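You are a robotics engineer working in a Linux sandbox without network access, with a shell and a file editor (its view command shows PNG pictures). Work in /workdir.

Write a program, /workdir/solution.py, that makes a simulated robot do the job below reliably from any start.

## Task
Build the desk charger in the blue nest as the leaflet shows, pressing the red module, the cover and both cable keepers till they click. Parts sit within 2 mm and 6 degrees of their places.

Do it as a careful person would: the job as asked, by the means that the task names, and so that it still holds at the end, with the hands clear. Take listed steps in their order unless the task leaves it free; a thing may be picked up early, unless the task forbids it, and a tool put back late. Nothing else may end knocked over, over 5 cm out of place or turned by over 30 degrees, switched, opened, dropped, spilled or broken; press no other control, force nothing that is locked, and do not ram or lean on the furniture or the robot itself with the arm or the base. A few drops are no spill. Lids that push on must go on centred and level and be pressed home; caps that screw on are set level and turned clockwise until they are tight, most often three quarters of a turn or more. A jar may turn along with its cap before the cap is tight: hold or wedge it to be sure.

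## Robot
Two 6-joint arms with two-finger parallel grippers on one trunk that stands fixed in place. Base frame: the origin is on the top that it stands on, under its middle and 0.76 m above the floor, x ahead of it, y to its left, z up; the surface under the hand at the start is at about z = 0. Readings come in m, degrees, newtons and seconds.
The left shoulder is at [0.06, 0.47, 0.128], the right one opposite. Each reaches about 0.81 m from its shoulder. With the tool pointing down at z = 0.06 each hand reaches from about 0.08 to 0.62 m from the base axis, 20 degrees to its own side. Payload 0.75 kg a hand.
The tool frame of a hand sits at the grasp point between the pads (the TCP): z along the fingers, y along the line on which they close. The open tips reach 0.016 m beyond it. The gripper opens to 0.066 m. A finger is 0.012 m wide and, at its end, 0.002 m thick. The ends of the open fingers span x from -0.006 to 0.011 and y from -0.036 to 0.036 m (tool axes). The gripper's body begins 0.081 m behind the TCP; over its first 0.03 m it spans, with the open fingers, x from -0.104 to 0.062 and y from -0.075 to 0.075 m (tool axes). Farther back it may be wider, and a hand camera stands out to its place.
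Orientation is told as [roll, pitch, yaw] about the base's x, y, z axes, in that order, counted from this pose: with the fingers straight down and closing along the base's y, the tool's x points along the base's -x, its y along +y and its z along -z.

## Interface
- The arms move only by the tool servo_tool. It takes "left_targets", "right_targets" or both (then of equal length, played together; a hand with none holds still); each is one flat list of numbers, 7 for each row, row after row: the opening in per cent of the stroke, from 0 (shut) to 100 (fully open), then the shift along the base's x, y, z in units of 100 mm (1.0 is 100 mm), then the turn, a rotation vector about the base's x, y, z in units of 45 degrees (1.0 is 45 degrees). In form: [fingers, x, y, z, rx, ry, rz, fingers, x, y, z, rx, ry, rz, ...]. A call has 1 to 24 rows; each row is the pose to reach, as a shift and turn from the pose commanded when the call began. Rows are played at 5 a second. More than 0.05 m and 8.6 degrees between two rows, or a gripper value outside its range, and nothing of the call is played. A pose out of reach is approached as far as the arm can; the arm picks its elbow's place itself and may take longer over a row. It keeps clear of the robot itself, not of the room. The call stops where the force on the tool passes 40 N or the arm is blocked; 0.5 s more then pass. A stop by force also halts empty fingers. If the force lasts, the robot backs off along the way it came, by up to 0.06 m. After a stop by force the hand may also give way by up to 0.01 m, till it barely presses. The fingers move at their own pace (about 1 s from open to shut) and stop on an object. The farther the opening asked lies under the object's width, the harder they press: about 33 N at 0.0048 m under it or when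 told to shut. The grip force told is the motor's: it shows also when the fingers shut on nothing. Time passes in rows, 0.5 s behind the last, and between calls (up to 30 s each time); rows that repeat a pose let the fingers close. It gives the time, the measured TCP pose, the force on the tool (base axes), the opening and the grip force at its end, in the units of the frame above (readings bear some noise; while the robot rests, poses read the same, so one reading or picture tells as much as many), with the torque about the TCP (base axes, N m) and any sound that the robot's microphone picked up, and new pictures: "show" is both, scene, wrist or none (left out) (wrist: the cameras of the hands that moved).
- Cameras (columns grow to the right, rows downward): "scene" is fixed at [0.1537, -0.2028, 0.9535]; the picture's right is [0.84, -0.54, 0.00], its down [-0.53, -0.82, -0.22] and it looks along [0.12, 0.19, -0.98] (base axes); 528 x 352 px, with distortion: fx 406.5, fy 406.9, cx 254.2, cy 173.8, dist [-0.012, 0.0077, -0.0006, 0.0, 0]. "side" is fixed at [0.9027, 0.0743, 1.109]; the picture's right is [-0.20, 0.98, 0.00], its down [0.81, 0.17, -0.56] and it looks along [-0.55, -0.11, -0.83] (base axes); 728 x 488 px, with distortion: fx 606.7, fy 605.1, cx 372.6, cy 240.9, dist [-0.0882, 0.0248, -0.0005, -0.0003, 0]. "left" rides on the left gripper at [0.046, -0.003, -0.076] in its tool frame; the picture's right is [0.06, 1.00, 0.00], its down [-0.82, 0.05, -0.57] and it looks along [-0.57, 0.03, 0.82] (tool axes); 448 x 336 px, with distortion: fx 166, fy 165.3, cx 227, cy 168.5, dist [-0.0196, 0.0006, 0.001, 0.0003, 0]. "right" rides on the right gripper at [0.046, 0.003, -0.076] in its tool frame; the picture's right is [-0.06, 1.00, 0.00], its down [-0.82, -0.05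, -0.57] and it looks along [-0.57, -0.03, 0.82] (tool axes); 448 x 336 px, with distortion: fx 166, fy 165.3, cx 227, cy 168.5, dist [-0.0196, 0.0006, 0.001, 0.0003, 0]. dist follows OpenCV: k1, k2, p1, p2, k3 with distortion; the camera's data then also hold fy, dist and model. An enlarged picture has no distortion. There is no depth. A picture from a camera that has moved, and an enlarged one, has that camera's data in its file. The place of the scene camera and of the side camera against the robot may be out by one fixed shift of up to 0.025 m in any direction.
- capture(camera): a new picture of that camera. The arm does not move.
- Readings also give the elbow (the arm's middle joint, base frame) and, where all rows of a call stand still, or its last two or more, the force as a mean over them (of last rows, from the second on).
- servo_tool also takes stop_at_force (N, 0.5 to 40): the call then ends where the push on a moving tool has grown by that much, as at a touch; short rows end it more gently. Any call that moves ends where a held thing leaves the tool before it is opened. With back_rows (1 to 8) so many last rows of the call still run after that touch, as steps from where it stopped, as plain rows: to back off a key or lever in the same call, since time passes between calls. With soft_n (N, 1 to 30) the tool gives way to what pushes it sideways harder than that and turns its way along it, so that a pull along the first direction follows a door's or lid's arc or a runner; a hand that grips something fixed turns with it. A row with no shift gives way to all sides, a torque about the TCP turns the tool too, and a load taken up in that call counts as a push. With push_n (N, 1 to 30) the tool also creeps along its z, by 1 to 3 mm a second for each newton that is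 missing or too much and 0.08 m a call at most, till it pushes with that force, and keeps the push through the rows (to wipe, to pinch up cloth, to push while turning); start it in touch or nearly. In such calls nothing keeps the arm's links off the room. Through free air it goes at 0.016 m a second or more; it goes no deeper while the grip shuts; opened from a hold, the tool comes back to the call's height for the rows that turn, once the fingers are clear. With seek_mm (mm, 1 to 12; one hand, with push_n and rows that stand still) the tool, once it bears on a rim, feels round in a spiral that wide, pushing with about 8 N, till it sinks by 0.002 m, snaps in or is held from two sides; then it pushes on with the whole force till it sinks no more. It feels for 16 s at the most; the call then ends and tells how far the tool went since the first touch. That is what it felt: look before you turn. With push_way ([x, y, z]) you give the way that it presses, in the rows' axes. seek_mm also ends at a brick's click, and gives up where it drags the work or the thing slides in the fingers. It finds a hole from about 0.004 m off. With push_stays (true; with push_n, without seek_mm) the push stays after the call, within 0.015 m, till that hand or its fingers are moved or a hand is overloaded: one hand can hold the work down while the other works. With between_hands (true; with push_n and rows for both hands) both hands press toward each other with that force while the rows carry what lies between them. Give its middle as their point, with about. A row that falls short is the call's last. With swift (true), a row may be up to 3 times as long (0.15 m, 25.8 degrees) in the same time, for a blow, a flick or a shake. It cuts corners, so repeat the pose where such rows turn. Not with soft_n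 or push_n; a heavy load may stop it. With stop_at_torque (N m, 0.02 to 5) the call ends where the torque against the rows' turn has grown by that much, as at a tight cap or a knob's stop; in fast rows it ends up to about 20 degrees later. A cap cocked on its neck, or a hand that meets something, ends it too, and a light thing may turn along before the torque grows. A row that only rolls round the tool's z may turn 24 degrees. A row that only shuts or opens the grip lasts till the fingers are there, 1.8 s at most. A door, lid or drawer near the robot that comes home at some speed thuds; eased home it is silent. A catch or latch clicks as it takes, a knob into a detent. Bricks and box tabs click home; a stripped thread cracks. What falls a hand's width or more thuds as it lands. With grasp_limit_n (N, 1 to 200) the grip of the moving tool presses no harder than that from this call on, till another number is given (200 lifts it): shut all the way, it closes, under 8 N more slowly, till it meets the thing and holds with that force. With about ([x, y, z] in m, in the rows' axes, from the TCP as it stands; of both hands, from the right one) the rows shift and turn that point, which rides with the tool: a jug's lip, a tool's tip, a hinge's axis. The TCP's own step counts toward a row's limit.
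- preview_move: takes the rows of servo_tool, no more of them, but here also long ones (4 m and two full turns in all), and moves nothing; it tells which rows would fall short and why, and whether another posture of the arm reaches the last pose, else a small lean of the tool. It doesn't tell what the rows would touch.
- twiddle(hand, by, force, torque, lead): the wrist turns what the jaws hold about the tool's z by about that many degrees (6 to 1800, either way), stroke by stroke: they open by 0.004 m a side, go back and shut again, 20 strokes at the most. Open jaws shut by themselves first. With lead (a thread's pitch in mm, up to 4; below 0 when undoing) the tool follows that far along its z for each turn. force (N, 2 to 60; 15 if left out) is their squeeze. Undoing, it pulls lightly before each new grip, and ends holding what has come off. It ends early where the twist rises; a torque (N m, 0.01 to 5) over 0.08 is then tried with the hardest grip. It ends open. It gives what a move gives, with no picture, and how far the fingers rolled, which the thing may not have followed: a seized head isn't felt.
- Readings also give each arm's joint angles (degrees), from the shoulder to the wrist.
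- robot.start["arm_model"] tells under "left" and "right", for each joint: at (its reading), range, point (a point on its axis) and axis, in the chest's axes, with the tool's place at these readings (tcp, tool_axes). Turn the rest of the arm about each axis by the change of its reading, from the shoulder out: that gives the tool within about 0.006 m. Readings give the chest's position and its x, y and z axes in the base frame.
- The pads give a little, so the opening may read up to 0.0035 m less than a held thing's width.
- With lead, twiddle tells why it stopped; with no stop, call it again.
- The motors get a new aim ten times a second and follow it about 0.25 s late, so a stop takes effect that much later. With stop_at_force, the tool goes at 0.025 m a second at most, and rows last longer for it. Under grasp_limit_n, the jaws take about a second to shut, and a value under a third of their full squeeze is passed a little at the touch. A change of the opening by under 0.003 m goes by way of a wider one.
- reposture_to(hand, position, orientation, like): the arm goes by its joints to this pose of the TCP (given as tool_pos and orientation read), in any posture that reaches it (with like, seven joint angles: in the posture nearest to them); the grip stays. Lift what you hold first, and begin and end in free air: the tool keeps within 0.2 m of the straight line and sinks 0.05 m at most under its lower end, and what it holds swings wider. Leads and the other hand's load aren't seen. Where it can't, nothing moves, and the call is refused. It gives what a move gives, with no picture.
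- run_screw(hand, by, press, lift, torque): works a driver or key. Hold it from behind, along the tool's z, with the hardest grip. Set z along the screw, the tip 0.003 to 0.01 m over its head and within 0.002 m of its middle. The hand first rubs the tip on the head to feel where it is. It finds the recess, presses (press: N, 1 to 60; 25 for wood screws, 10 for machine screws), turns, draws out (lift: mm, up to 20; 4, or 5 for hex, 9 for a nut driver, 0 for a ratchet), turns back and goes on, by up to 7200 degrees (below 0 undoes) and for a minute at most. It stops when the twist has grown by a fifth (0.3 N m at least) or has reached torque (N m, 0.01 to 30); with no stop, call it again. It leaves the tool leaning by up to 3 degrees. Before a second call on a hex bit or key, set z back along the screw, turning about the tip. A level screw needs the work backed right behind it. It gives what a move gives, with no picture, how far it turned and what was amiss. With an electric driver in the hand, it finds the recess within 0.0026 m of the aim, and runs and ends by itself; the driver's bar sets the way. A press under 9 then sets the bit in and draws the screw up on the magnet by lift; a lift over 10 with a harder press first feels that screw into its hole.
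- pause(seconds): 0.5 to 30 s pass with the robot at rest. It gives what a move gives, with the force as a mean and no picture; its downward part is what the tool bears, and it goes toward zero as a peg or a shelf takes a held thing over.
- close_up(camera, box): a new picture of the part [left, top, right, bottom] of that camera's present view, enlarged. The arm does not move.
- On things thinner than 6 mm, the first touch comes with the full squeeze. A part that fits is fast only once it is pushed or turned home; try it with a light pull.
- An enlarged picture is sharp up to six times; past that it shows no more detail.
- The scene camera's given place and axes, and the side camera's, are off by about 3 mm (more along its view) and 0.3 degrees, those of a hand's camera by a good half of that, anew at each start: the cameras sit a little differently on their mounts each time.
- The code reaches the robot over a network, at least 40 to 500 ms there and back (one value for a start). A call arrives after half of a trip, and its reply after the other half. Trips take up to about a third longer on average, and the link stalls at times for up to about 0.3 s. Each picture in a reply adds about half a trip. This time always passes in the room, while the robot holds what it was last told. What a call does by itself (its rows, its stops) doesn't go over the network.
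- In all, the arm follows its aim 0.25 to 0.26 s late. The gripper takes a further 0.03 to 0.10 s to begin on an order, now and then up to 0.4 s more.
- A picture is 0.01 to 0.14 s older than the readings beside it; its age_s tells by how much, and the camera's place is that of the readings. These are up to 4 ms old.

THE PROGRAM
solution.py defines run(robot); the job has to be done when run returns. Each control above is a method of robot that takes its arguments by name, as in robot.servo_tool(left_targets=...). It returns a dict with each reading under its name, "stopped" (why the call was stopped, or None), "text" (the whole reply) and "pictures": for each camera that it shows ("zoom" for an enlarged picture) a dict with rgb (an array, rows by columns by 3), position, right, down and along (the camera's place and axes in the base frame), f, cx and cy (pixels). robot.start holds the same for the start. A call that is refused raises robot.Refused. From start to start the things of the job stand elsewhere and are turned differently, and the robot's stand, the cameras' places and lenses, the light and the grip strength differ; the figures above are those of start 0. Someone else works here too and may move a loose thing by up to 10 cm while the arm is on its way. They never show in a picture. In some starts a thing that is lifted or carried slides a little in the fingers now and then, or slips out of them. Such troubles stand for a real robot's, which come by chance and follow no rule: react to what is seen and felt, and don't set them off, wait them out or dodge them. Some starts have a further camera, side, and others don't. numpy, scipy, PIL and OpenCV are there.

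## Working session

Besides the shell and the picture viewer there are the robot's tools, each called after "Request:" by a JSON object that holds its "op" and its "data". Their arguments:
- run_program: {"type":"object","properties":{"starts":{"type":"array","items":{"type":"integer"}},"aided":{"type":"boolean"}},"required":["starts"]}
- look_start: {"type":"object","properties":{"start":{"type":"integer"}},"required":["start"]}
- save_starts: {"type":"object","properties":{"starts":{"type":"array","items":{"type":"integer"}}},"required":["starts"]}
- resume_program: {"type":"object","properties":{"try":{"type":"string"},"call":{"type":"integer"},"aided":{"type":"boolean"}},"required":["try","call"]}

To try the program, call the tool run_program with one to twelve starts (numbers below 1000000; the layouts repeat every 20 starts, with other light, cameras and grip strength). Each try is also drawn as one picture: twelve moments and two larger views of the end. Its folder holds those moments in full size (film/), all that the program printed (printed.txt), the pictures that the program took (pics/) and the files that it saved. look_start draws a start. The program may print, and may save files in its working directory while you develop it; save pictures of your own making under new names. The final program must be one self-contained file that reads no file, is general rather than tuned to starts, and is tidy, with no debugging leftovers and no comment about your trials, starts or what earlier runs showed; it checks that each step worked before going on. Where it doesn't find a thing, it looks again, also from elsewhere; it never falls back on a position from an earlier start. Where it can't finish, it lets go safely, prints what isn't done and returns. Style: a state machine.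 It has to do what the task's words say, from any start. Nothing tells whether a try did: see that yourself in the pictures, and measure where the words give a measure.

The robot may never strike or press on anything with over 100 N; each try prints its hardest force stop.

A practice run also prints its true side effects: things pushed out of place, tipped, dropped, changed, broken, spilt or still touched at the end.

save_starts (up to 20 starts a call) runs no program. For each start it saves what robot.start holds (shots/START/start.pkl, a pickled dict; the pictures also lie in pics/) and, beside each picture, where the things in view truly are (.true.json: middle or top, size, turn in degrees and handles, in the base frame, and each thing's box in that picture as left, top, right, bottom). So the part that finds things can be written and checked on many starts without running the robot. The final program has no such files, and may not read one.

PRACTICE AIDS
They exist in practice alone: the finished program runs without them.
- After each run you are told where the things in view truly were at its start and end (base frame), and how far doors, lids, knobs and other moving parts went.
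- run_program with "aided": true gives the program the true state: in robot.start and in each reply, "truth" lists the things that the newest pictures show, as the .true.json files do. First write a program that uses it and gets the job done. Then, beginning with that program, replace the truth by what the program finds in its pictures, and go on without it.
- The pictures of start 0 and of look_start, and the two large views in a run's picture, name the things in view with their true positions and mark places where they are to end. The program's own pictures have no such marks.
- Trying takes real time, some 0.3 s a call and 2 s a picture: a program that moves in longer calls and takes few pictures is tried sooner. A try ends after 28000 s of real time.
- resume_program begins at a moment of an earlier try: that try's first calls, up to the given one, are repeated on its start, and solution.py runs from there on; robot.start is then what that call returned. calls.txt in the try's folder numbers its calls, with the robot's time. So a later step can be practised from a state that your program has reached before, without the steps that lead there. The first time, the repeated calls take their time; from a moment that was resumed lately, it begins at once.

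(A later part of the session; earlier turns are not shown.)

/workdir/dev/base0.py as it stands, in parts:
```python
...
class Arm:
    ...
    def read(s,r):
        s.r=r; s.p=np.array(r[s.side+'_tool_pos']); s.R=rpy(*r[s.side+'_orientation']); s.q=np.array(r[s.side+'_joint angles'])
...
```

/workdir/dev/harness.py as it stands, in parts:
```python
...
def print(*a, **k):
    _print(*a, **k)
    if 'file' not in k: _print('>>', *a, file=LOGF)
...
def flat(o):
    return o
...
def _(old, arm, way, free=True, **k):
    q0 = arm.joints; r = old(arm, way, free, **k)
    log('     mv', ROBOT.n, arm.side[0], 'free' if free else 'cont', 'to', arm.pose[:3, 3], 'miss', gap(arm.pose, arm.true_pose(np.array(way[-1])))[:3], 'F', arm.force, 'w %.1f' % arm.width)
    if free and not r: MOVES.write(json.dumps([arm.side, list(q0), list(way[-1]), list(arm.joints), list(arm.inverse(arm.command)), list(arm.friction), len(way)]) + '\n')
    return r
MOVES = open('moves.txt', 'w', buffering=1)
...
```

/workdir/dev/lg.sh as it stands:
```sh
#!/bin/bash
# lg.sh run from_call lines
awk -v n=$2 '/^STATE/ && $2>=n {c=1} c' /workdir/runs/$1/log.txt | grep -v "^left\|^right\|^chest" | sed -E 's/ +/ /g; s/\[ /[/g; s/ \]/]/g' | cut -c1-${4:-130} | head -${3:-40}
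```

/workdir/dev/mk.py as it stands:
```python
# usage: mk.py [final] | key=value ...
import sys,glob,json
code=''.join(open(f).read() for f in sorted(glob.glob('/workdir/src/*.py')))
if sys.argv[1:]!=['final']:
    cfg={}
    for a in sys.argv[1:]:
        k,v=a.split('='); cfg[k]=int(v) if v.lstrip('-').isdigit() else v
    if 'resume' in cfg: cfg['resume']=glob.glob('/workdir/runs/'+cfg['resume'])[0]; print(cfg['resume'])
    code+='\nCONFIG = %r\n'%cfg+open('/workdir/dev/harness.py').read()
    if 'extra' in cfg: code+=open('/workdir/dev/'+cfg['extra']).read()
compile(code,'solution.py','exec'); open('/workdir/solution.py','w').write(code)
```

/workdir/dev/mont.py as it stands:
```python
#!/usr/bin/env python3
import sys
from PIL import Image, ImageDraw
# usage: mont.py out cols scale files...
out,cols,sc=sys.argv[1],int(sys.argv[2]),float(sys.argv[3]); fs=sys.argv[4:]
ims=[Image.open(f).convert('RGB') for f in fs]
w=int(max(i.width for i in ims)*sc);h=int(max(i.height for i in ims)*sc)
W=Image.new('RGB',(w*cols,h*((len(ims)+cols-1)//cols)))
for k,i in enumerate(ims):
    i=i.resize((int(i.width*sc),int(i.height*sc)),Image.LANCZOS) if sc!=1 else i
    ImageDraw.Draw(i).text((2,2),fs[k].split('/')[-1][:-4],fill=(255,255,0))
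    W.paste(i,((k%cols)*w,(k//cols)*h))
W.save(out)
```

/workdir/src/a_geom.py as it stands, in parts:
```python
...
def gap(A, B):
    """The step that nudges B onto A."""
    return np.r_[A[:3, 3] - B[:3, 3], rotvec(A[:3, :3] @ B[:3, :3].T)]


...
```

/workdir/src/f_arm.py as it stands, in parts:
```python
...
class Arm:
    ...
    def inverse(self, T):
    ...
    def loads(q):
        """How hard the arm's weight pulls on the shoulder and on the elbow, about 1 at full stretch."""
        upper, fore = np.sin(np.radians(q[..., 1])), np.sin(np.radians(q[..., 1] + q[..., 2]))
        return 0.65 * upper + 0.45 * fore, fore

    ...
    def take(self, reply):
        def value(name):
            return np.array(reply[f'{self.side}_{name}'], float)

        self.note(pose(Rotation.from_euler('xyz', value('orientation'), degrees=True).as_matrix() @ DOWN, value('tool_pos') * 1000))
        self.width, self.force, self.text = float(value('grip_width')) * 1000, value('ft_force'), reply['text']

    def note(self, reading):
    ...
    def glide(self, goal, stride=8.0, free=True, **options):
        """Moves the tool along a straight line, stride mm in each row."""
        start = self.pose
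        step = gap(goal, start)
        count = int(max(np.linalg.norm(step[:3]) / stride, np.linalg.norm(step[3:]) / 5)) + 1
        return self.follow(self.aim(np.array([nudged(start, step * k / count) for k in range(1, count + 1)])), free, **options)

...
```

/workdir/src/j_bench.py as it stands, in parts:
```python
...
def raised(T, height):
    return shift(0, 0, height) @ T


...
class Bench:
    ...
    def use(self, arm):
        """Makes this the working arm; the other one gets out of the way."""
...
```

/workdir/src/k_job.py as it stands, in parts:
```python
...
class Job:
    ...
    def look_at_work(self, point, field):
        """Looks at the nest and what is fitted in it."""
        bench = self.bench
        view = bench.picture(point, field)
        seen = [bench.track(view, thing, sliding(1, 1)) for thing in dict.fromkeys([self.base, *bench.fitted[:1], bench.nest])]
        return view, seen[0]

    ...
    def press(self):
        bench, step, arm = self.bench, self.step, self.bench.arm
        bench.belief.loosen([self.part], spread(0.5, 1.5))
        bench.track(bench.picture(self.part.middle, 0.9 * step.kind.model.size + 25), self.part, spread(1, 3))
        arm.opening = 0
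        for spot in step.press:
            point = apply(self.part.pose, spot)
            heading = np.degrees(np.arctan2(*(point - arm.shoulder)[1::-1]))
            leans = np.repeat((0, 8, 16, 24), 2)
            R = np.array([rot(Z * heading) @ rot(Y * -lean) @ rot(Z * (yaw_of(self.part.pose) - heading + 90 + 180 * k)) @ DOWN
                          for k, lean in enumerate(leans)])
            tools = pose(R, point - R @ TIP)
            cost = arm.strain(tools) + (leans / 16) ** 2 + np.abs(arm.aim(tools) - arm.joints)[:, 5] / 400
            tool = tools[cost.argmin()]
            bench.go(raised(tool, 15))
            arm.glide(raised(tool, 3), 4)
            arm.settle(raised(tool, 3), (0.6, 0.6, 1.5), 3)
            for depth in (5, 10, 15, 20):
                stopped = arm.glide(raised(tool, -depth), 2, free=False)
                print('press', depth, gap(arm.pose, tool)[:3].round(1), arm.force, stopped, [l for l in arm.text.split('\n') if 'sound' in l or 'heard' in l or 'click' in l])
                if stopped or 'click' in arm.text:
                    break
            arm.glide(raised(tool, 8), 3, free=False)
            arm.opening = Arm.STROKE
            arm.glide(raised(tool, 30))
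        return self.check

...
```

```bash
cd /workdir; grep -h "SOUND\|STOPPED" runs/01*/log.txt | cut -c1-160 | sort | uniq | head -30; bash dev/lg.sh 016_start9 227 40 170
```

```text
   SOUND 233 {'heard': 'snap'}
   STOPPED 191 stopped in row 7 (right hand): the force on the tool passed its limit at 55 N (the readings are from after the stop); the commanded pose is now t
   STOPPED 193 stopped in row 12 (right hand): the force on the tool passed its limit at 41 N (the readings are from after the stop); the commanded pose is now 
   STOPPED 194 stopped in row 5 (right hand): the force on the tool passed its limit at 47 N (the readings are from after the stop); the commanded pose is now t
   STOPPED 195 stopped in row 6 (right hand): the force on the tool passed its limit at 47 N (the readings are from after the stop); the commanded pose is now t
   STOPPED 196 stopped in row 7 (right hand): the force on the tool passed its limit at 44 N (the readings are from after the stop); the commanded pose is now t
   STOPPED 198 stopped in row 11 (right hand): the force on the tool passed its limit at 40 N (the readings are from after the stop); the commanded pose is now 
   STOPPED 200 stopped in row 18 (right hand): the force on the tool passed its limit at 40 N (the readings are from after the stop); the commanded pose is now 
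   STOPPED 201 stopped in row 7 (right hand): the force on the tool passed its limit at 41 N (the readings are from after the stop); the commanded pose is now t
   STOPPED 202 stopped in row 6 (right hand): the force on the tool passed its limit at 42 N (the readings are from after the stop); the commanded pose is now t
   STOPPED 203 stopped in row 7 (right hand): the force on the tool passed its limit at 42 N (the readings are from after the stop); the commanded pose is now t
   STOPPED 205 stopped in row 14 (right hand): the force on the tool passed its limit at 40 N (the readings are from after the stop); the commanded pose is now 
   STOPPED 207 stopped in row 18 (right hand): the force on the tool passed its limit at 40 N (the readings are from after the stop); the commanded pose is now 
   STOPPED 208 stopped in row 7 (right hand): the force on the tool passed its limit at 43 N (the readings are from after the stop); the commanded pose is now t
   STOPPED 209 stopped in row 7 (right hand): the force on the tool passed its limit at 45 N (the readings are from after the stop); the commanded pose is now t
   STOPPED 210 stopped in row 6 (right hand): the force on the tool passed its limit at 44 N (the readings are from after the stop); the commanded pose is now t
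   STOPPED 212 stopped in row 15 (right hand): the force on the tool passed its limit at 40 N (the readings are from after the stop); the commanded pose is now 
   STOPPED 215 stopped in row 13 (right hand): the force on the tool passed its limit at 40 N (the readings are from after the stop); the commanded pose is now 
   STOPPED 216 stopped in row 6 (right hand): the force on the tool passed its limit at 42 N (the readings are from after the stop); the commanded pose is now t
   STOPPED 217 stopped in row 6 (right hand): the force on the tool passed its limit at 43 N (the readings are from after the stop); the commanded pose is now t
   STOPPED 218 stopped in row 6 (right hand): the force on the tool passed its limit at 40 N (the readings are from after the stop); the commanded pose is now t
   STOPPED 220 stopped in row 14 (right hand): the force on the tool passed its limit at 40 N (the readings are from after the stop); the commanded pose is now 
   STOPPED 235 stopped in row 3 (right hand): it sank and bears again, or is held from two sides; the commanded pose is now the measured one
   STOPPED 34 stopped in row 8 (left hand): the held thing left the tool; the commanded pose is now the measured one
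STATE 227 red module insert t=452 real=517
 mv 228 r free to [189.93 18.65 59.53] miss [1.4 -0.3 0.27] F [1.2 3. 0.7] w 25.0
 mv 229 r free to [187.48 18.42 57.61] miss [-1.05 -0.54 -1.65] F [-1. -2.6 -2.4] w 25.0
 mv 230 r free to [189.61 19.08 60.05] miss [1.09 0.13 0.78] F [-0.5 0.2 -0.2] w 25.0
 mv 231 r free to [186.28 19.98 60.51] miss [-2.25 1.02 1.24] F [-0.7 2.4 -2.5] w 25.0
 mv 232 r cont to [189.21 19.52 55.12] miss [0.68 0.57 2.36] F [-1.6 -2. -0.7] w 25.0
 misfit [-0.5 0.85 2.87 -0.05 0.03 -0.52]
 misfit [-0.5 0.85 2.87 -0.05 0.03 -0.52]
 SOUND 233 {'heard': 'snap'}
 mv 233 r cont to [187.76 19.06 52.41] miss [-0.77 0.11 2.15] F [-0.7 4. -0.7] w 25.0
 track 0234 BOARD OK sup [0.62 0.63] inn [0.02 0.13 2.32 1.31 0.53 0.01] z 6.5
 track 0234 HOUSING OK sup [0.86 0.86] inn [-0.03 -0.52 -0.22 0.12 0.6 0.03] z 3.3
 track 0234 NEST OK sup [0.71 0.7] inn [-0.08 -0.1 -0.42 -0.64 -0.3 -0.05] z 3.2
 track 0234 MODULE OK sup [0.61 0.62] inn [-0.37 -1.14 1.55 -1.42 2.08 0.94] z 2.9
 misfit [0.99 0.1 0.63 -0.35 -0.13 0.39]
 mv 236 r cont to [187.57 17.61 64.7] miss [-0.82 -0.94 1.4] F [-1.9 -3.8 0.2] w 31.0
 mv 237 r free to [186.07 17.47 81.22] miss [-1.49 -0.15 0.53] F [-0.1 3.4 -0.6] w 31.0
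STATE 237 red module press t=470 real=543
 track 0238 MODULE OK sup [0.72 0.73] inn [-0.3 0.36 -1.33 -0.18 -0.49 0.17] z 1.3
 mv 239 r free to [192.57 31.55 82.15] miss [2.59 -2.43 3.73] F [-3.4 -13.5 -2.6] w 0.1
 mv 240 r free to [191.16 35.83 68.28] miss [1.18 1.84 1.85] F [0.9 5.1 -0.1] w 0.1
 mv 241 r free to [191.12 34.07 66.9] miss [1.15 0.08 0.48] F [1. 2.8 -1.1] w 0.1
 mv 242 r free to [190.64 34.68 66.93] miss [0.67 0.7 0.51] F [1.5 6. -0.1] w 0.1
 mv 243 r free to [190.16 35. 66.66] miss [0.18 1.01 0.24] F [2.4 6.6 1.] w 0.1
 mv 244 r cont to [190.91 36.1 62.84] miss [0.94 2.11 4.41] F [-0.4 -2.2 1.9] w 0.1
>> press 5 [0.9 2.1 -0.6] [-0.4 -2.2 1.9] None []
 mv 245 r cont to [190.87 37.08 62.83] miss [0.89 3.1 9.41] F [0.9 5.4 7.6] w 0.1
>> press 10 [0.9 3.1 -0.6] [0.9 5.4 7.6] None []
 mv 246 r cont to [190.89 37.29 62.95] miss [0.91 3.3 14.52] F [-2.3 -4.7 8.9] w 0.1
>> press 15 [0.9 3.3 -0.5] [-2.3 -4.7 8.9] None []
 mv 247 r cont to [190.85 36.97 62.83] miss [0.87 2.98 19.4] F [-1.3 -10.8 9.1] w 0.1
>> press 20 [0.9 3. -0.6] [-1.3 -10.8 9.1] None []
 mv 248 r cont to [190.26 32.96 71.31] miss [0.28 -1.03 -0.11] F [-0.3 1.1 -1.7] w 0.1
 mv 249 r free to [189.8 33.4 95.21] miss [-0.18 -0.59 1.78] F [-0.8 -1.6 -2.1] w 65.9
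STATE 249 red module check t=496 real=578
 mv 250 r free to [181.58 31.45 95.48] miss [-0.03 2.17 1.04] F [0.6 12.3 1.2] w 65.9
 track 0251 MODULE OK sup [0.7 0.73] inn [0.13 4.06 -3.06 5.78 -2.04 -0.97] z 3.4
 track 0251 BOARD OK sup [0.63 0.63] inn [-1.33 -0.48 -0.19 -0.47 0.04 -0.2] z 2.6
 track 0251 HOUSING OK sup [0.79 0.8] inn [0.3 0.31 0.12 -0.01 -0.02 0.07] z 2.0
 track 0251 NEST OK sup [0.8 0.78] inn [0.98 -0.7 0.5 -0. -0.61 -0.18] z 4.2
```

View /workdir/runs/016_start9/v/0379o.png

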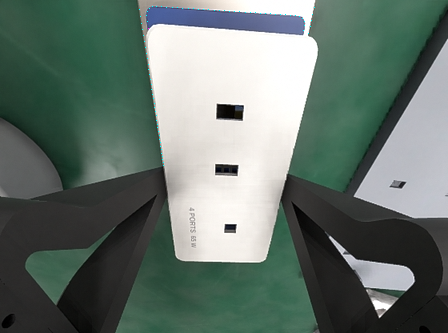

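```bash
cd /workdir; cat dev/e7.py | head -40; cat > /tmp/mv.py <<'E'
import json,numpy as np,glob
import matplotlib; matplotlib.use('Agg')
import matplotlib.pyplot as plt
rows=[json.loads(l) for f in glob.glob('runs/016*/moves.txt') for l in open(f)]
q0,goal,q,cmd,fr=[np.array([r[k] for r in rows]) for k in range(1,6)]
n=np.array([r[6] for r in rows])
fig,ax=plt.subplots(2,3,figsize=(15,8))
for j in range(6):
    d=goal[:,j]-q0[:,j]; s=np.sign(d)
    a=ax.flat[j]; a.scatter(np.abs(d),(q[:,j]-goal[:,j])*s,c=s,s=6,cmap='bwr'); a.set_xscale('log'); a.set_ylim(-1,1); a.set_xlim(.01,100); a.grid(); a.set_title('j%d fr %.2f'%(j,np.median(fr[:,j])))
plt.tight_layout(); plt.savefig('/tmp/mv.png',dpi=80)
E
python /tmp/mv.py
```

```text
def qrows(a,qs,**kw):
    P=[fk(a.side,q) for q in qs]
    rws=[[a.g,*((x-a.cp)*10),*(np.degrees(rv(y@a.cR.T))/45)] for x,y in P]
    r=a.robot.servo_tool(**{a.side+'_targets':[float(x) for row in rws for x in row]},**kw)
    a.cp,a.cR=P[-1]; a.read(r); return r
def run(robot):
    T=robot.start['truth']; nest=[t for t in T if t['name']=='assembly nest'][0]
    side='left' if nest['centre'][1]>0 else 'right'; other='left' if side=='right' else 'right'
    b=Arm(robot,other); jmove(b,*fk(other,ik(other,b.p+[0,0.1 if other=='left' else -0.1,0.05],b.R)))
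    a=Arm(robot,side)
    c=np.array(nest['centre']); s=1 if side=='right' else -1
    P=np.array([c[0],c[1],0.14]); 
    r=robot.reposture_to(hand=side,position=[float(x) for x in P],orientation=[0,0,s*60.])
    a.read(r); a.cp=P.copy(); a.cR=rpy(0,0,s*60)
    q0=ik(side,a.cp,a.cR); E=np.eye(7); h=np.radians(s*a.q[0]); H=Rz(h); R=a.cR.copy()
    K=[0,1,3,4,5,6]
    def line(ps): qrows(a,[ik(side,P+H@np.array(p)/1000,R) for p in ps])
    for name,zs in (('fast',[8,8,4,0]),('slow',[8,8,8,7,6,5,4,3,2,1,0])):
        out=[]
        for d in [0]*4+list(np.arange(1,11)*0.2):
            line([(d,d,z) for z in zs]); out.append(H.T@(a.p-P)*1000-[d,d,0])
        print(name); print(np.array(out).T.round(1))
    out=[]
    for d in [0]*4+list(np.arange(1,11)*0.2):
        line([(d,d+y,z) for y,z in [(5,8),(5,8),(5,8),(4,7),(3,6),(2,5),(1,4),(0,3),(0,2),(0,1),(0,0)]]); out.append(H.T@(a.p-P)*1000-[d,d,0])
    print('side'); print(np.array(out).T.round(1))
    q0=ik(side,a.p,a.R)+[0.06,-.85,0,-.5,0,0,0]; qrows(a,[q0]); qa=ik(side,a.p,a.R); p0=a.p.copy()
    for k in range(1,30):
        qrows(a,[q0+E[5]*.05*k]); print(k,np.round(H.T@(a.p-p0)*1000,1),(ik(side,a.p,a.R)-qa)[K].round(2),a.q[K],a.r[side+'_ft_force'])Traceback (most recent call last):
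  File "/tmp/mv.py", line 2, in <module>
    import matplotlib; matplotlib.use('Agg')
    ^^^^^^^^^^^^^^^^^
ModuleNotFoundError: No module named 'matplotlib'
```

```bash
cd /workdir; cat runs/013_start7/printed.txt | head -60 | cut -c1-170; cat > /tmp/mv.py <<'E'
import json,numpy as np,glob
np.set_printoptions(precision=2,suppress=True,linewidth=200)
rows=[json.loads(l) for f in glob.glob('runs/016*/moves.txt') for l in open(f)]
q0,goal,q,cmd,fr=[np.array([r[k] for r in rows]) for k in range(1,6)]
for j in range(6):
    d=goal[:,j]-q0[:,j]; s=np.sign(d); e=(q[:,j]-goal[:,j])*s
    print('j',j,'fr',np.percentile(fr[:,j],[10,50,90]))
    for lo,hi in((.02,.1),(.1,.3),(.3,1),(1,4),(4,200)):
        m=(abs(d)>lo)&(abs(d)<=hi)
        if m.sum()>3: print('   ',lo,hi,m.sum(),np.percentile(e[m],[5,25,50,75,95]))
E
python /tmp/mv.py
```

```text
fast
[[-0.9 -0.1 -0.8 -0.8 -2.2 -1.9 -1.3 -1.4 -0.6 -0.8 -0.5 -0.8 -0.7 -0.3]
 [-0.4 -0.6 -0.4 -0.5 -0.7 -0.7 -0.8 -1.  -1.2 -1.2 -1.2 -1.3 -1.4 -1.4]
 [-2.7 -2.4 -4.2 -3.4 -5.  -4.9 -3.1 -3.4 -2.4 -1.9 -2.1 -2.4 -2.2 -2.2]]
slow
[[-1.3 -0.  -0.2 -0.7 -0.2 -0.8 -0.3 -1.4 -0.1 -0.3 -0.6 -0.4 -0.6 -1.4]
 [ 0.6  0.7  0.7  0.5  0.4  0.3 -0.1 -0.1 -0.3 -0.5 -0.6 -0.8 -1.  -1.1]
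 [-5.1 -3.8 -4.  -4.7 -4.2 -4.  -2.8 -3.9 -2.7 -2.7 -2.7 -1.9 -2.1 -3.6]]
side
[[ 0.3  0.7  0.2 -0.1 -0.   0.2  0.3 -0.4 -1.4 -0.5  0.3  0.1  0.1 -0.1]
 [ 1.8  2.1  1.6  2.3  1.7  2.3  2.3  1.9  2.4  1.4  2.   1.8  1.5  2.2]
 [-3.5 -3.5 -4.3 -3.4 -3.  -2.8 -2.7 -3.7 -4.7 -3.  -3.  -2.8 -3.  -2.1]]
1 [ 0.2 -0.   0.1] [ 0.01 -0.03  0.01 -0.02 -0.08  0.01] [ 71.1   2.7 104.2   0.   74.1  11.1] [-0.3, -2.7, -2.4]
2 [0.3 0.  0.3] [ 0.01 -0.02 -0.03 -0.02 -0.04  0.02] [ 71.1   2.7 104.2   0.   74.1  11.1] [-0.7, -2.5, -2.4]
3 [ 0.9 -0.2  0.6] [-0.01  0.01 -0.13 -0.04 -0.07 -0.  ] [ 71.1   2.7 104.2   0.   74.   11.1] [0.9, 1.2, -0.9]
4 [ 0.9 -0.1  0.6] [ 0.    0.   -0.13 -0.04 -0.07  0.01] [ 71.1   2.7 104.2   0.   74.   11.1] [0.9, 1.9, 0.4]
5 [ 0.9 -0.1  0.6] [ 0.01 -0.06 -0.05 -0.06 -0.19  0.03] [ 71.1   2.7 104.2   0.   74.   11.1] [1.5, 2.7, 0.7]
6 [ 0.9 -0.3  0.7] [ 0.03 -0.06 -0.07 -0.16 -0.15 -0.02] [ 71.1   2.7 104.1  -0.1  74.   11.1] [0.1, -2.1, -1.8]
7 [ 0.9 -0.3  0.7] [ 0.03 -0.06 -0.07 -0.16 -0.15  0.08] [ 71.2   2.7 104.1  -0.1  74.   11.2] [0.6, -0.7, -1.0]
8 [ 0.9 -0.3  0.8] [ 0.03 -0.06 -0.08 -0.16 -0.13  0.08] [ 71.2   2.7 104.1  -0.1  74.   11.2] [1.8, 3.2, 0.0]
9 [0.3 0.7 0.8] [ 0.06 -0.01 -0.15  0.1   0.14  0.13] [ 71.2   2.7 104.1   0.1  74.2  11.2] [-0.6, -2.7, -1.3]
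10 [0.4 0.8 0.8] [ 0.07  0.01 -0.17  0.1   0.14  0.14] [ 71.2   2.7 104.1   0.1  74.2  11.2] [0.8, 1.2, -0.3]
11 [0.3 0.7 0.8] [ 0.06 -0.01 -0.15  0.1   0.14  0.13] [ 71.2   2.7 104.1   0.1  74.2  11.2] [-0.1, 0.5, 0.1]
12 [0.3 0.7 0.8] [ 0.06 -0.01 -0.15  0.1   0.14  0.13] [ 71.2   2.7 104.1   0.1  74.2  11.2] [0.3, 0.8, -1.1]
13 [0.3 0.7 0.8] [ 0.06 -0.01 -0.15  0.1   0.14  0.13] [ 71.2   2.7 104.1   0.1  74.2  11.2] [0.1, 4.7, 0.4]
14 [-0.   0.7  0.8] [ 0.05 -0.   -0.16  0.12  0.24  0.12] [ 71.2   2.7 104.2   0.1  74.3  11.2] [2.7, 4.5, -0.4]
15 [-0.1  0.7  0.8] [ 0.04 -0.02 -0.14  0.12  0.23  0.11] [ 71.2   2.7 104.2   0.1  74.3  11.2] [0.5, 2.7, 0.6]
16 [-0.1  0.7  0.8] [ 0.04 -0.02 -0.14  0.12  0.23  0.11] [ 71.2   2.7 104.2   0.1  74.3  11.2] [-0.4, 3.2, -0.3]
17 [-0.2  0.7  0.8] [ 0.04 -0.03 -0.11  0.12  0.23  0.1 ] [ 71.2   2.6 104.2   0.1  74.3  11.2] [1.0, 2.9, -0.5]
18 [-2.1 -0.1  1. ] [ 0.04 -0.1  -0.07 -0.1   0.7   0.17] [ 71.2   2.6 104.2  -0.1  74.8  11.2] [-1.4, -6.6, -2.3]
19 [-2.1 -0.1  1.1] [ 0.1  -0.09 -0.1  -0.2   0.74  0.25] [ 71.2   2.7 104.1  -0.1  74.8  11.2] [-1.2, -5.8, -1.7]
20 [-2.  -0.1  1.2] [ 0.1  -0.08 -0.13 -0.2   0.76  0.25] [ 71.2   2.7 104.1  -0.1  74.9  11.3] [0.5, -5.6, -2.1]
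21 [-1.9 -0.   1.2] [ 0.11 -0.06 -0.16 -0.2   0.76  0.26] [ 71.2   2.7 104.1  -0.1  74.9  11.3] [0.9, -0.1, -1.5]
22 [-2.7  0.3  1.3] [ 0.02 -0.04 -0.19  0.07  1.04  0.2 ] [ 71.2   2.7 104.1   0.   75.1  11.3] [-0.7, -3.6, -2.0]
23 [-2.7  0.5  1.4] [ 0.05 -0.06 -0.19  0.07  1.05  0.23] [ 71.2   2.7 104.1   0.1  75.1  11.3] [-0.1, -3.0, -1.0]
24 [-2.6  0.5  1.4] [ 0.06 -0.04 -0.21  0.07  1.06  0.24] [ 71.2   2.7 104.1   0.1  75.1  11.3] [0.1, -4.2, -0.5]
25 [-2.5  0.6  1.4] [ 0.06 -0.02 -0.23  0.07  1.06  0.24] [ 71.2   2.7 104.1   0.1  75.1  11.3] [0.3, -0.2, 0.0]
26 [-2.6  0.7  1.4] [ 0.08 -0.03 -0.23  0.07  1.06  0.26] [ 71.2   2.7 104.1   0.1  75.1  11.3] [-0.6, -0.2, 0.5]
27 [-2.6  0.7  1.4] [ 0.08 -0.03 -0.23  0.07  1.06  0.26] [ 71.2   2.7 104.1   0.1  75.1  11.3] [-1.5, 0.8, -0.3]
28 [-2.6  0.7  1.4] [ 0.08 -0.03 -0.23  0.07  1.06  0.26] [ 71.2   2.7 104.1   0.1  75.1  11.3] [-0.7, 1.5, -0.7]
29 [-2.5  0.6  1.4] [ 0.06 -0.02 -0.23  0.07  1.06  0.24] [ 71.2   2.7 104.1   0.1  75.1  11.3] [-0.2, 1.2, -1.0]
j 0 fr [0.2  0.26 0.3 ]
    0.02 0.1 70 [-0.1  -0.05 -0.02  0.01  0.15]
    0.1 0.3 50 [-0.15 -0.12 -0.08  0.02  0.12]
    0.3 1 15 [-0.28 -0.11 -0.06 -0.01  0.18]
    1 4 16 [-0.19 -0.08 -0.03  0.03  0.09]
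    4 200 124 [-0.31 -0.09  0.04  0.16  0.4 ]
j 1 fr [0.65 0.73 0.86]
    0.02 0.1 36 [-0.12 -0.06 -0.01  0.05  0.24]
    0.1 0.3 49 [-0.25 -0.15 -0.08  0.03  0.35]
    0.3 1 67 [-0.44 -0.25 -0.02  0.17  0.36]
    1 4 67 [-0.52 -0.16  0.02  0.14  0.38]
    4 200 121 [-0.46 -0.17 -0.05  0.14  0.37]
j 2 fr [0.29 0.44 0.53]
    0.02 0.1 27 [-0.26 -0.05  0.02  0.16  0.59]
    0.1 0.3 44 [-0.37 -0.15 -0.01  0.11  0.37]
    0.3 1 53 [-0.51 -0.24 -0.13  0.09  0.5 ]
    1 4 82 [-0.5  -0.19 -0.02  0.13  0.41]
    4 200 135 [-0.72 -0.28 -0.08  0.14  0.6 ]
j 3 fr [0.08 0.13 0.22]
    0.02 0.1 69 [-0.11 -0.05 -0.    0.07  0.18]
    0.1 0.3 80 [-0.2  -0.07  0.01  0.1   0.18]
    0.3 1 42 [-0.35 -0.13 -0.    0.12  0.31]
    1 4 19 [-0.33 -0.22 -0.05  0.16  0.46]
    4 200 104 [-0.49 -0.16 -0.07  0.02  0.24]
j 4 fr [0.15 0.22 0.35]
    0.02 0.1 25 [-0.27 -0.18  0.04  0.15  0.29]
    0.1 0.3 47 [-0.49 -0.15 -0.01  0.16  0.39]
    0.3 1 35 [-0.44 -0.22  0.06  0.27  0.44]
    1 4 107 [-0.46 -0.22 -0.04  0.17  0.39]
    4 200 130 [-0.4  -0.13  0.01  0.17  0.43]
j 5 fr [0.25 0.31 0.35]
    0.02 0.1 62 [-0.12 -0.07  0.    0.11  0.24]
    0.1 0.3 64 [-0.14 -0.07  0.02  0.15  0.38]
    0.3 1 51 [-0.32 -0.15  0.    0.14  0.31]
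    1 4 18 [-0.37 -0.12 -0.01  0.05  0.32]
    4 200 130 [-0.56 -0.29 -0.07  0.08  0.4 ]
```

```bash
cd /workdir; python - <<'E'
import re
p='src/k_job.py'; s=open(p).read()
s=s.replace("return view, seen[0]","return view, any(seen)")
s=s.replace("""            for depth in (5, 10, 15, 20):
                stopped = arm.glide(raised(tool, -depth), 2, free=False)
                print('press', depth, gap(arm.pose, tool)[:3].round(1), arm.force, stopped, [l for l in arm.text.split('\\n') if 'sound' in l or 'heard' in l or 'click' in l])
                if stopped or 'click' in arm.text:
                    break
""","""            for depth in (5, 10, 15, 20, 28, 36, 44):
                stopped = arm.glide(raised(tool, -depth), 4, free=False)
                print('press', depth, gap(arm.pose, tool).round(1), arm.force, stopped, arm.heard)
                if stopped or arm.heard:
                    break
""")
open(p,'w').write(s)
p='src/f_arm.py'; s=open(p).read()
s=s.replace("""value('ft_force'), reply['text']""","""value('ft_force'), reply['text']
        self.heard = reply.get('heard')""")
open(p,'w').write(s)
p='dev/harness.py'; s=open(p).read()
s=s.replace("""    if free and not r: MOVES.write(json.dumps([arm.side, list(q0), list(way[-1]), list(arm.joints), list(arm.inverse(arm.command)), list(arm.friction), len(way)]) + '\\n')""",
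"""    if not r: MOVES.write(json.dumps([arm.side, list(q0), list(way[-1]), list(arm.joints), list(arm.inverse(arm.command)), list(arm.friction), len(way), free, list(arm.force), list(ROBOT.last[arm.side + '_ft_torque'])]) + '\\n')""")
open(p,'w').write(s)
E
python dev/mk.py aided=1 resume='016_start9/st/0377_align.pkl'
```

```text
/workdir/runs/016_start9/st/0377_align.pkl
```

Request:
{"op": "resume_program", "data": {"try": "016_start9", "call": 377, "aided": true}}

```text
start 9: the program ran to its end; ended at 824 s after 31 calls; force stops 1, the hardest at 40 N; side effects: desk shell is still touched; desk cover is still touched; picture: runs/017_start9/film.png
truly, at the start (base frame, m): assembly nest middle [0.182, 0.048, 0.011], turned -84.0 degrees; lower housing middle [0.457, 0.19, 0.02], turned -90.0 degrees; main board middle [0.455, -0.05, 0.022], turned -90.0 degrees; mains inlet middle [0.515, -0.073, 0.011], turned -63.0 degrees; blue port block middle [0.34, 0.096, 0.023], turned -159.0 degrees; orange port block middle [0.376, 0.138, 0.023], turned -13.0 degrees; cooling block middle [0.379, -0.042, 0.021], turned -90.0 degrees; light guide middle [0.194, 0.237, 0.016], turned -78.0 degrees; control module middle [0.409, 0.303, 0.003], turned -143.0 degrees; top cover middle [0.457, 0.062, 0.018], turned -90.0 degrees; cable keeper middle [0.237, 0.316, 0.008], turned 63.0 degrees; cable keeper middle [0.343, -0.077, 0.02], turned -147.0 degrees; kit tray middle [0.395, 0.078, 0.006], turned -90.0 degrees; closing jig middle [0.33, 0.32, 0.021], turned -90.0 degrees; screwed charger board middle [0.475, 0.32, 0.02], turned -80.0 degrees; feeder side door middle [0.445, -0.359, 0.271], turned to 0.0 degrees (shut 0.0, open 110.0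)
truly, at the end (base frame, m): assembly nest middle [0.181, 0.047, 0.011], turned -84.0 degrees; lower housing middle [0.181, 0.047, 0.026], turned -84.0 degrees; main board middle [0.181, 0.046, 0.033], turned -85.0 degrees; mains inlet middle [0.176, 0.091, 0.04], turned -83.0 degrees; blue port block middle [0.205, 0.0, 0.045], turned -84.0 degrees; orange port block middle [0.172, -0.003, 0.032], turned -83.0 degrees; cooling block middle [0.184, 0.046, 0.031], turned 97.0 degrees; light guide middle [0.188, 0.004, 0.035], turned -62.0 degrees; control module middle [0.18, 0.021, 0.031], turned 97.0 degrees; top cover middle [0.186, 0.048, 0.055], turned -83.0 degrees; cable keeper middle [0.237, 0.316, 0.008], turned 63.0 degrees; cable keeper middle [0.343, -0.077, 0.02], turned -147.0 degrees; kit tray middle [0.395, 0.078, 0.006], turned -90.0 degrees; closing jig middle [0.33, 0.32, 0.021], turned -90.0 degrees; torn foam tray middle [0.446, -0.194, 0.01], turned -105.0 degrees; screwed charger board middle [0.475, 0.32, 0.02], turned -80.0 degrees
truly, parts that move: feeder side door turns from 0 (shut) to 110 (open) degrees: 0 at the start, 0 to 0 on the way, 0 at the end; direction switch slides from 0 (shut) to 12 (open) mm: 0 at the start, 0 to 0 on the way, 0 at the end
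['the left tool went since the first touch: [0.0001, 0.0, 0.0002]'] clock: 793.8
left_tool_pos: [0.1872, 0.0421, 0.0509]
left_orientation: [-8.3, 13.7, -83.7]
left_ft_force: [10.5, -5.7, 13.0]
left_mean force: [4.57, 1.61, 11.02]
left_ft_torque: [0.21, 0.28, -0.43]
le
['the left tool went since the first touch: [0.0001, 0.0004, 0.0004]'] clock: 823.0
left_tool_pos: [0.1878, 0.0404, 0.0507]
left_orientation: [-8.3, 18.2, -84.5]
left_ft_force: [8.0, -8.7, 10.1]
left_mean force: [1.89, 0.56, 10.73]
left_ft_torque: [-0.04, 0.15, -0.19]
le
top cover: it does not go in
END done 8 calls 408 t=823 real=220 cpu=5
```

View /workdir/runs/017_start9/film.png

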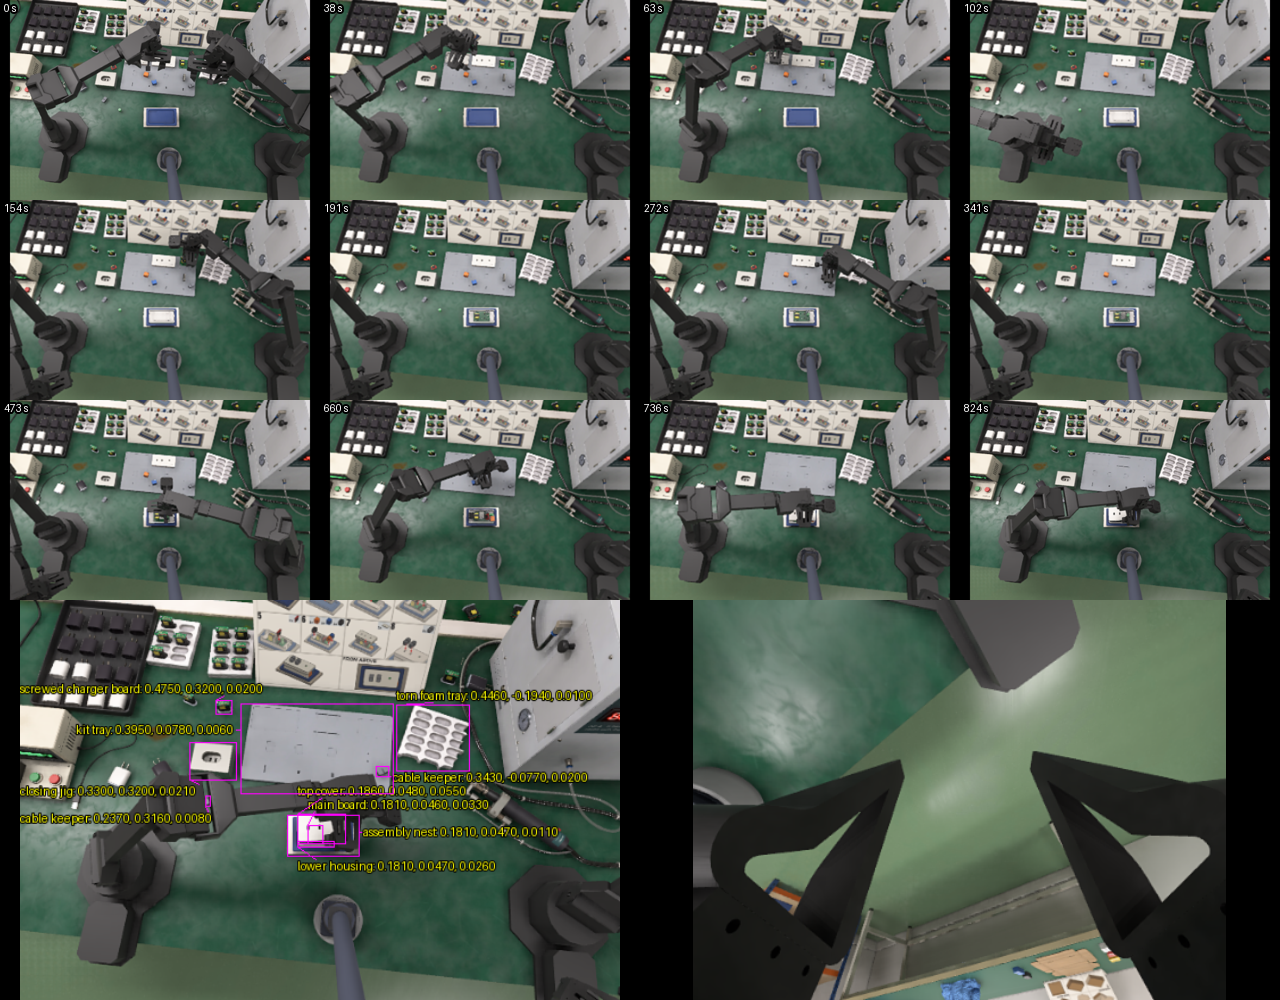

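```bash
cd /workdir; bash dev/lg.sh 017_start9 377 70 170; ls runs/017_start9/v; python dev/mont.py /tmp/m.png 3 1 runs/016_start9/v/035[79].png runs/016_start9/v/0359o.png runs/017_start9/v/03[89]?o.png
```

```text
STATE 377 top cover align t=736 real=0
 mv 378 l free to [183.78 42.42 77.93] miss [-0.44 -1.78 0.87] F [0. -2.7 -0.8] w 57.7
 track 0379 HOUSING NO sup [0. 0.] inn [0. 0. 0. 0. 0. 0.] z -1.0
 track 0379 NEST OK sup [0.97 0.97] inn [-0.62 -0.47 0.42 -0.01 0.24 0.28] z 1.7
 track 0379 COVER OK sup [0.91 0.91] inn [-0.04 -1.92 -0.65 -1.94 0.21 -0.26] z 9.5
 mv 380 l free to [185.61 42.44 74.43] miss [1.75 -2.6 8.78] F [1.8 -5.1 9.8] w 57.7
 track 0381 HOUSING NO sup [0. 0.] inn [0. 0. 0. 0. 0. 0.] z -1.0
 track 0381 NEST OK sup [0.95 0.96] inn [0.14 1.14 -0.09 -0.04 -0.07 0.11] z 1.0
 track 0381 COVER OK sup [0.88 0.88] inn [0.1 -0.67 0.09 -2.42 -0.39 -0.21] z 6.5
STATE 381 top cover insert t=742 real=14
 mv 382 l free to [186.62 42.39 73.22] miss [2.63 -2.26 9.26] F [0.2 -0.2 10.3] w 57.7
 mv 383 l free to [186.03 45.11 69.51] miss [2.04 0.46 5.55] F [0.8 3.6 6.6] w 57.7
 mv 384 l free to [186.24 44.81 68.99] miss [2.25 0.16 5.03] F [-0.2 7.1 6.9] w 57.7
 mv 385 l free to [186.23 44.51 68.29] miss [2.24 -0.14 4.33] F [1.5 2.1 8.2] w 57.6
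 mv 386 l cont to [186.12 43.52 64.1] miss [2.12 -1.13 6.64] F [-0.4 5.3 10.2] w 57.2
 misfit [1.53 1.99 8.82 0.25 -0.65 0.07]
 misfit [1.53 1.99 8.82 0.25 -0.65 0.07]
 track 0387 HOUSING NO sup [0. 0.] inn [0. 0. 0. 0. 0. 0.] z -1.0
 track 0387 NEST OK sup [0.83 0.83] inn [-0.49 0.3 -0.2 0.13 -0.91 -0.1] z 3.1
 track 0387 COVER OK sup [0.88 0.88] inn [0.24 1.03 7.14 -4.62 -2.6 -0.53] z 26.2
 misfit [-0.53 2.85 15.57 2.29 -5.39 -0.41]
 mv 388 l cont to [186.72 41.95 61.71] miss [2.44 -0.42 5.09] F [2.1 -3.7 12.3] w 57.3
 mv 389 l free to [186.72 41.95 61.52] miss [2.44 -0.42 4.91] F [3.6 -3.6 10.6] w 57.3
 mv 390 l free to [186.72 41.95 61.33] miss [2.44 -0.42 4.71] F [-0.1 3.6 11.1] w 57.3
 mv 391 l free to [187.02 41.85 60.72] miss [2.74 -0.52 4.11] F [1.8 1.4 11.4] w 57.3
 mv 392 l cont to [185.2 41.79 52.3] miss [0.92 -0.58 2.18] F [2.5 -2.4 12.1] w 55.8
 misfit [0.69 0.79 4.38 -0.14 -0.13 0.22]
 misfit [0.69 0.79 4.38 -0.14 -0.13 0.22]
 mv 393 l cont to [185.1 41.89 52.22] miss [0.82 -0.48 6.3] F [3.5 0.3 18.6] w 55.8
 track 0394 HOUSING NO sup [0. 0.] inn [0. 0. 0. 0. 0. 0.] z -1.0
 track 0394 NEST OK sup [0.47 0.47] inn [-1.57 -0.44 0.04 -0.24 -3.29 -1.43] z 13.4
 track 0394 COVER OK sup [0.21 0.89] inn [1.29 1.97 10.56 -4.05 -7.59 0.13] z 39.7
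 misfit [-2.07 4.02 14.83 6.93 -5.16 1.8]
 mv 395 l cont to [186.45 40.35 48.93] miss [4.69 0.26 3.34] F [5.1 -4.3 13.4] w 55.0
 mv 396 l free to [186.45 40.34 48.94] miss [4.69 0.26 3.35] F [5.8 -4.6 11.8] w 55.0
 mv 397 l free to [186.45 40.34 48.95] miss [4.69 0.26 3.36] F [-0.9 9.4 9.5] w 55.0
 mv 398 l free to [186.45 40.34 48.95] miss [4.69 0.26 3.36] F [2. 5.6 11.4] w 55.0
 mv 399 l cont to [186.25 40.34 48.66] miss [4.49 0.25 9.58] F [5.1 -1.6 21.3] w 55.0
 misfit [0.03 4.3 11.7 0.2 -0.81 0.65]
>> ['the left tool went since the first touch: [0.0001, 0.0, 0.0002]'] clock: 793.8
le
 misfit [-0.04 4.4 12.06 0.38 -0.32 1.41]
 track 0401 HOUSING OK sup [0.86 0.78] inn [-0.14 -1.7 -0.18 0.37 -0.02 1.19] z 2.1
 track 0401 NEST NO sup [0. 0.] inn [-0.58 -0.04 -0.19 -0.05 0.06 0.22] z -1.0
 track 0401 COVER OK sup [0.92 0.93] inn [0.7 0.46 3.91 -6.18 -1.6 1.3] z 22.6
 misfit [-3.51 5.88 15.81 1.45 -6.42 2.48]
 mv 402 l cont to [186.68 38.4 48.23] miss [5.65 0.46 7.32] F [11.1 0.9 20.8] w 54.6
 mv 403 l free to [186.68 38.4 48.13] miss [5.65 0.46 7.23] F [7.6 7. 20.8] w 54.6
 mv 404 l free to [186.68 38.4 48.13] miss [5.65 0.46 7.23] F [6.2 13.5 19.5] w 54.6
 mv 405 l free to [186.68 38.3 48.13] miss [5.65 0.36 7.22] F [7.8 12.8 20.6] w 54.7
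 STOPPED 406 stopped in row 14 (left hand): the force on the tool passed its limit at 40 N (the readings are from after the stop); the commanded pose is now the measured 
 mv 406 l cont to [186.98 38.2 48.34] miss [5.95 0.25 13.94] F [4. -10.4 2.2] w 54.7
 misfit [0.07 5.71 16.07 0.39 -0.81 0.47]
>> ['the left tool went since the first touch: [0.0001, 0.0004, 0.0004]'] clock: 823.0
le
 misfit [-0.67 5.46 16.19 1.26 -1.93 1.76]
 track 0408 HOUSING NO sup [0. 0.] inn [0. 0. 0. 0. 0. 0.] z -1.0
 track 0408 NEST NO sup [0. 0.] inn [0. 0. 0. 0. 0. 0.] z -1.0
 track 0408 COVER OK sup [0.93 0.93] inn [0.01 -0.06 0.73 -3.74 -0.12 0.72] z 10.7
 misfit [-1.46 6.2 17.27 1.23 -5.5 2.67]
>> top cover: it does not go in
STATE 408 top cover recover t=823 real=220
>> END done 8 calls 408 t=823 real=220 cpu=5
0379.pkl
0379.png
0379o.png
0381.pkl
0381.png
0381o.png
0387.pkl
0387.png
0387o.png
0394.pkl
0394.png
0394o.png
0401.pkl
0401.png
0401o.png
0408.pkl
0408.png
0408o.png
```

```bash
cd /workdir; ls runs/017_start9/film runs/016_start9/film; diff <(cut -d' ' -f1,2 runs/016_start9/calls.txt | head -380) <(cut -d' ' -f1,2 runs/017_start9/calls.txt | head -380) | head -8; paste <(sed -n '1,12p;100p;200p;300p' runs/016_start9/calls.txt) <(sed -n '1,12p;100p;200p;300p' runs/017_start9/calls.txt); python dev/mont.py /tmp/m.png 3 1 runs/016_start9/v/0359.png runs/016_start9/v/0379.png runs/017_start9/v/0379.png runs/017_start9/v/0387.png runs/017_start9/v/0394.png runs/017_start9/v/0401.png
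```

```text
runs/016_start9/film:
00_0s.png
01_33s.png
02_59s.png
03_99s.png
04_129s.png
05_185s.png
06_235s.png
07_329s.png
08_410s.png
09_567s.png
10_667s.png
11_746s.png

runs/017_start9/film:
00_0s.png
01_38s.png
02_63s.png
03_102s.png
04_154s.png
05_191s.png
06_272s.png
07_341s.png
08_473s.png
09_660s.png
10_736s.png
11_824s.png
4,379c4,380
< 4 8.1
< 5 12.8
< 6 14.2
< 7 14.5
< 8 20.1
< 9 20.4
< 10 21.1
1 0.9 s reposture_to	1 0.9 s reposture_to
2 1.8 s reposture_to	2 1.8 s reposture_to
3 6.6 s servo_tool	3 6.6 s servo_tool
4 8.1 s servo_tool	4 7.9 s servo_tool
5 12.8 s servo_tool	5 12.6 s servo_tool
6 14.2 s servo_tool	6 13.9 s servo_tool
7 14.5 s capture	7 14.2 s capture
8 20.1 s servo_tool	8 19.8 s servo_tool
9 20.4 s close_up	9 20.0 s close_up
10 21.1 s close_up	10 20.7 s close_up
11 23.4 s servo_tool	11 22.9 s servo_tool
12 23.7 s close_up	12 23.2 s close_up
100 189.9 s close_up	100 186.1 s close_up
200 392.7 s servo_tool	200 386.4 s servo_tool
300 603.4 s servo_tool	300 596.6 s servo_tool
```

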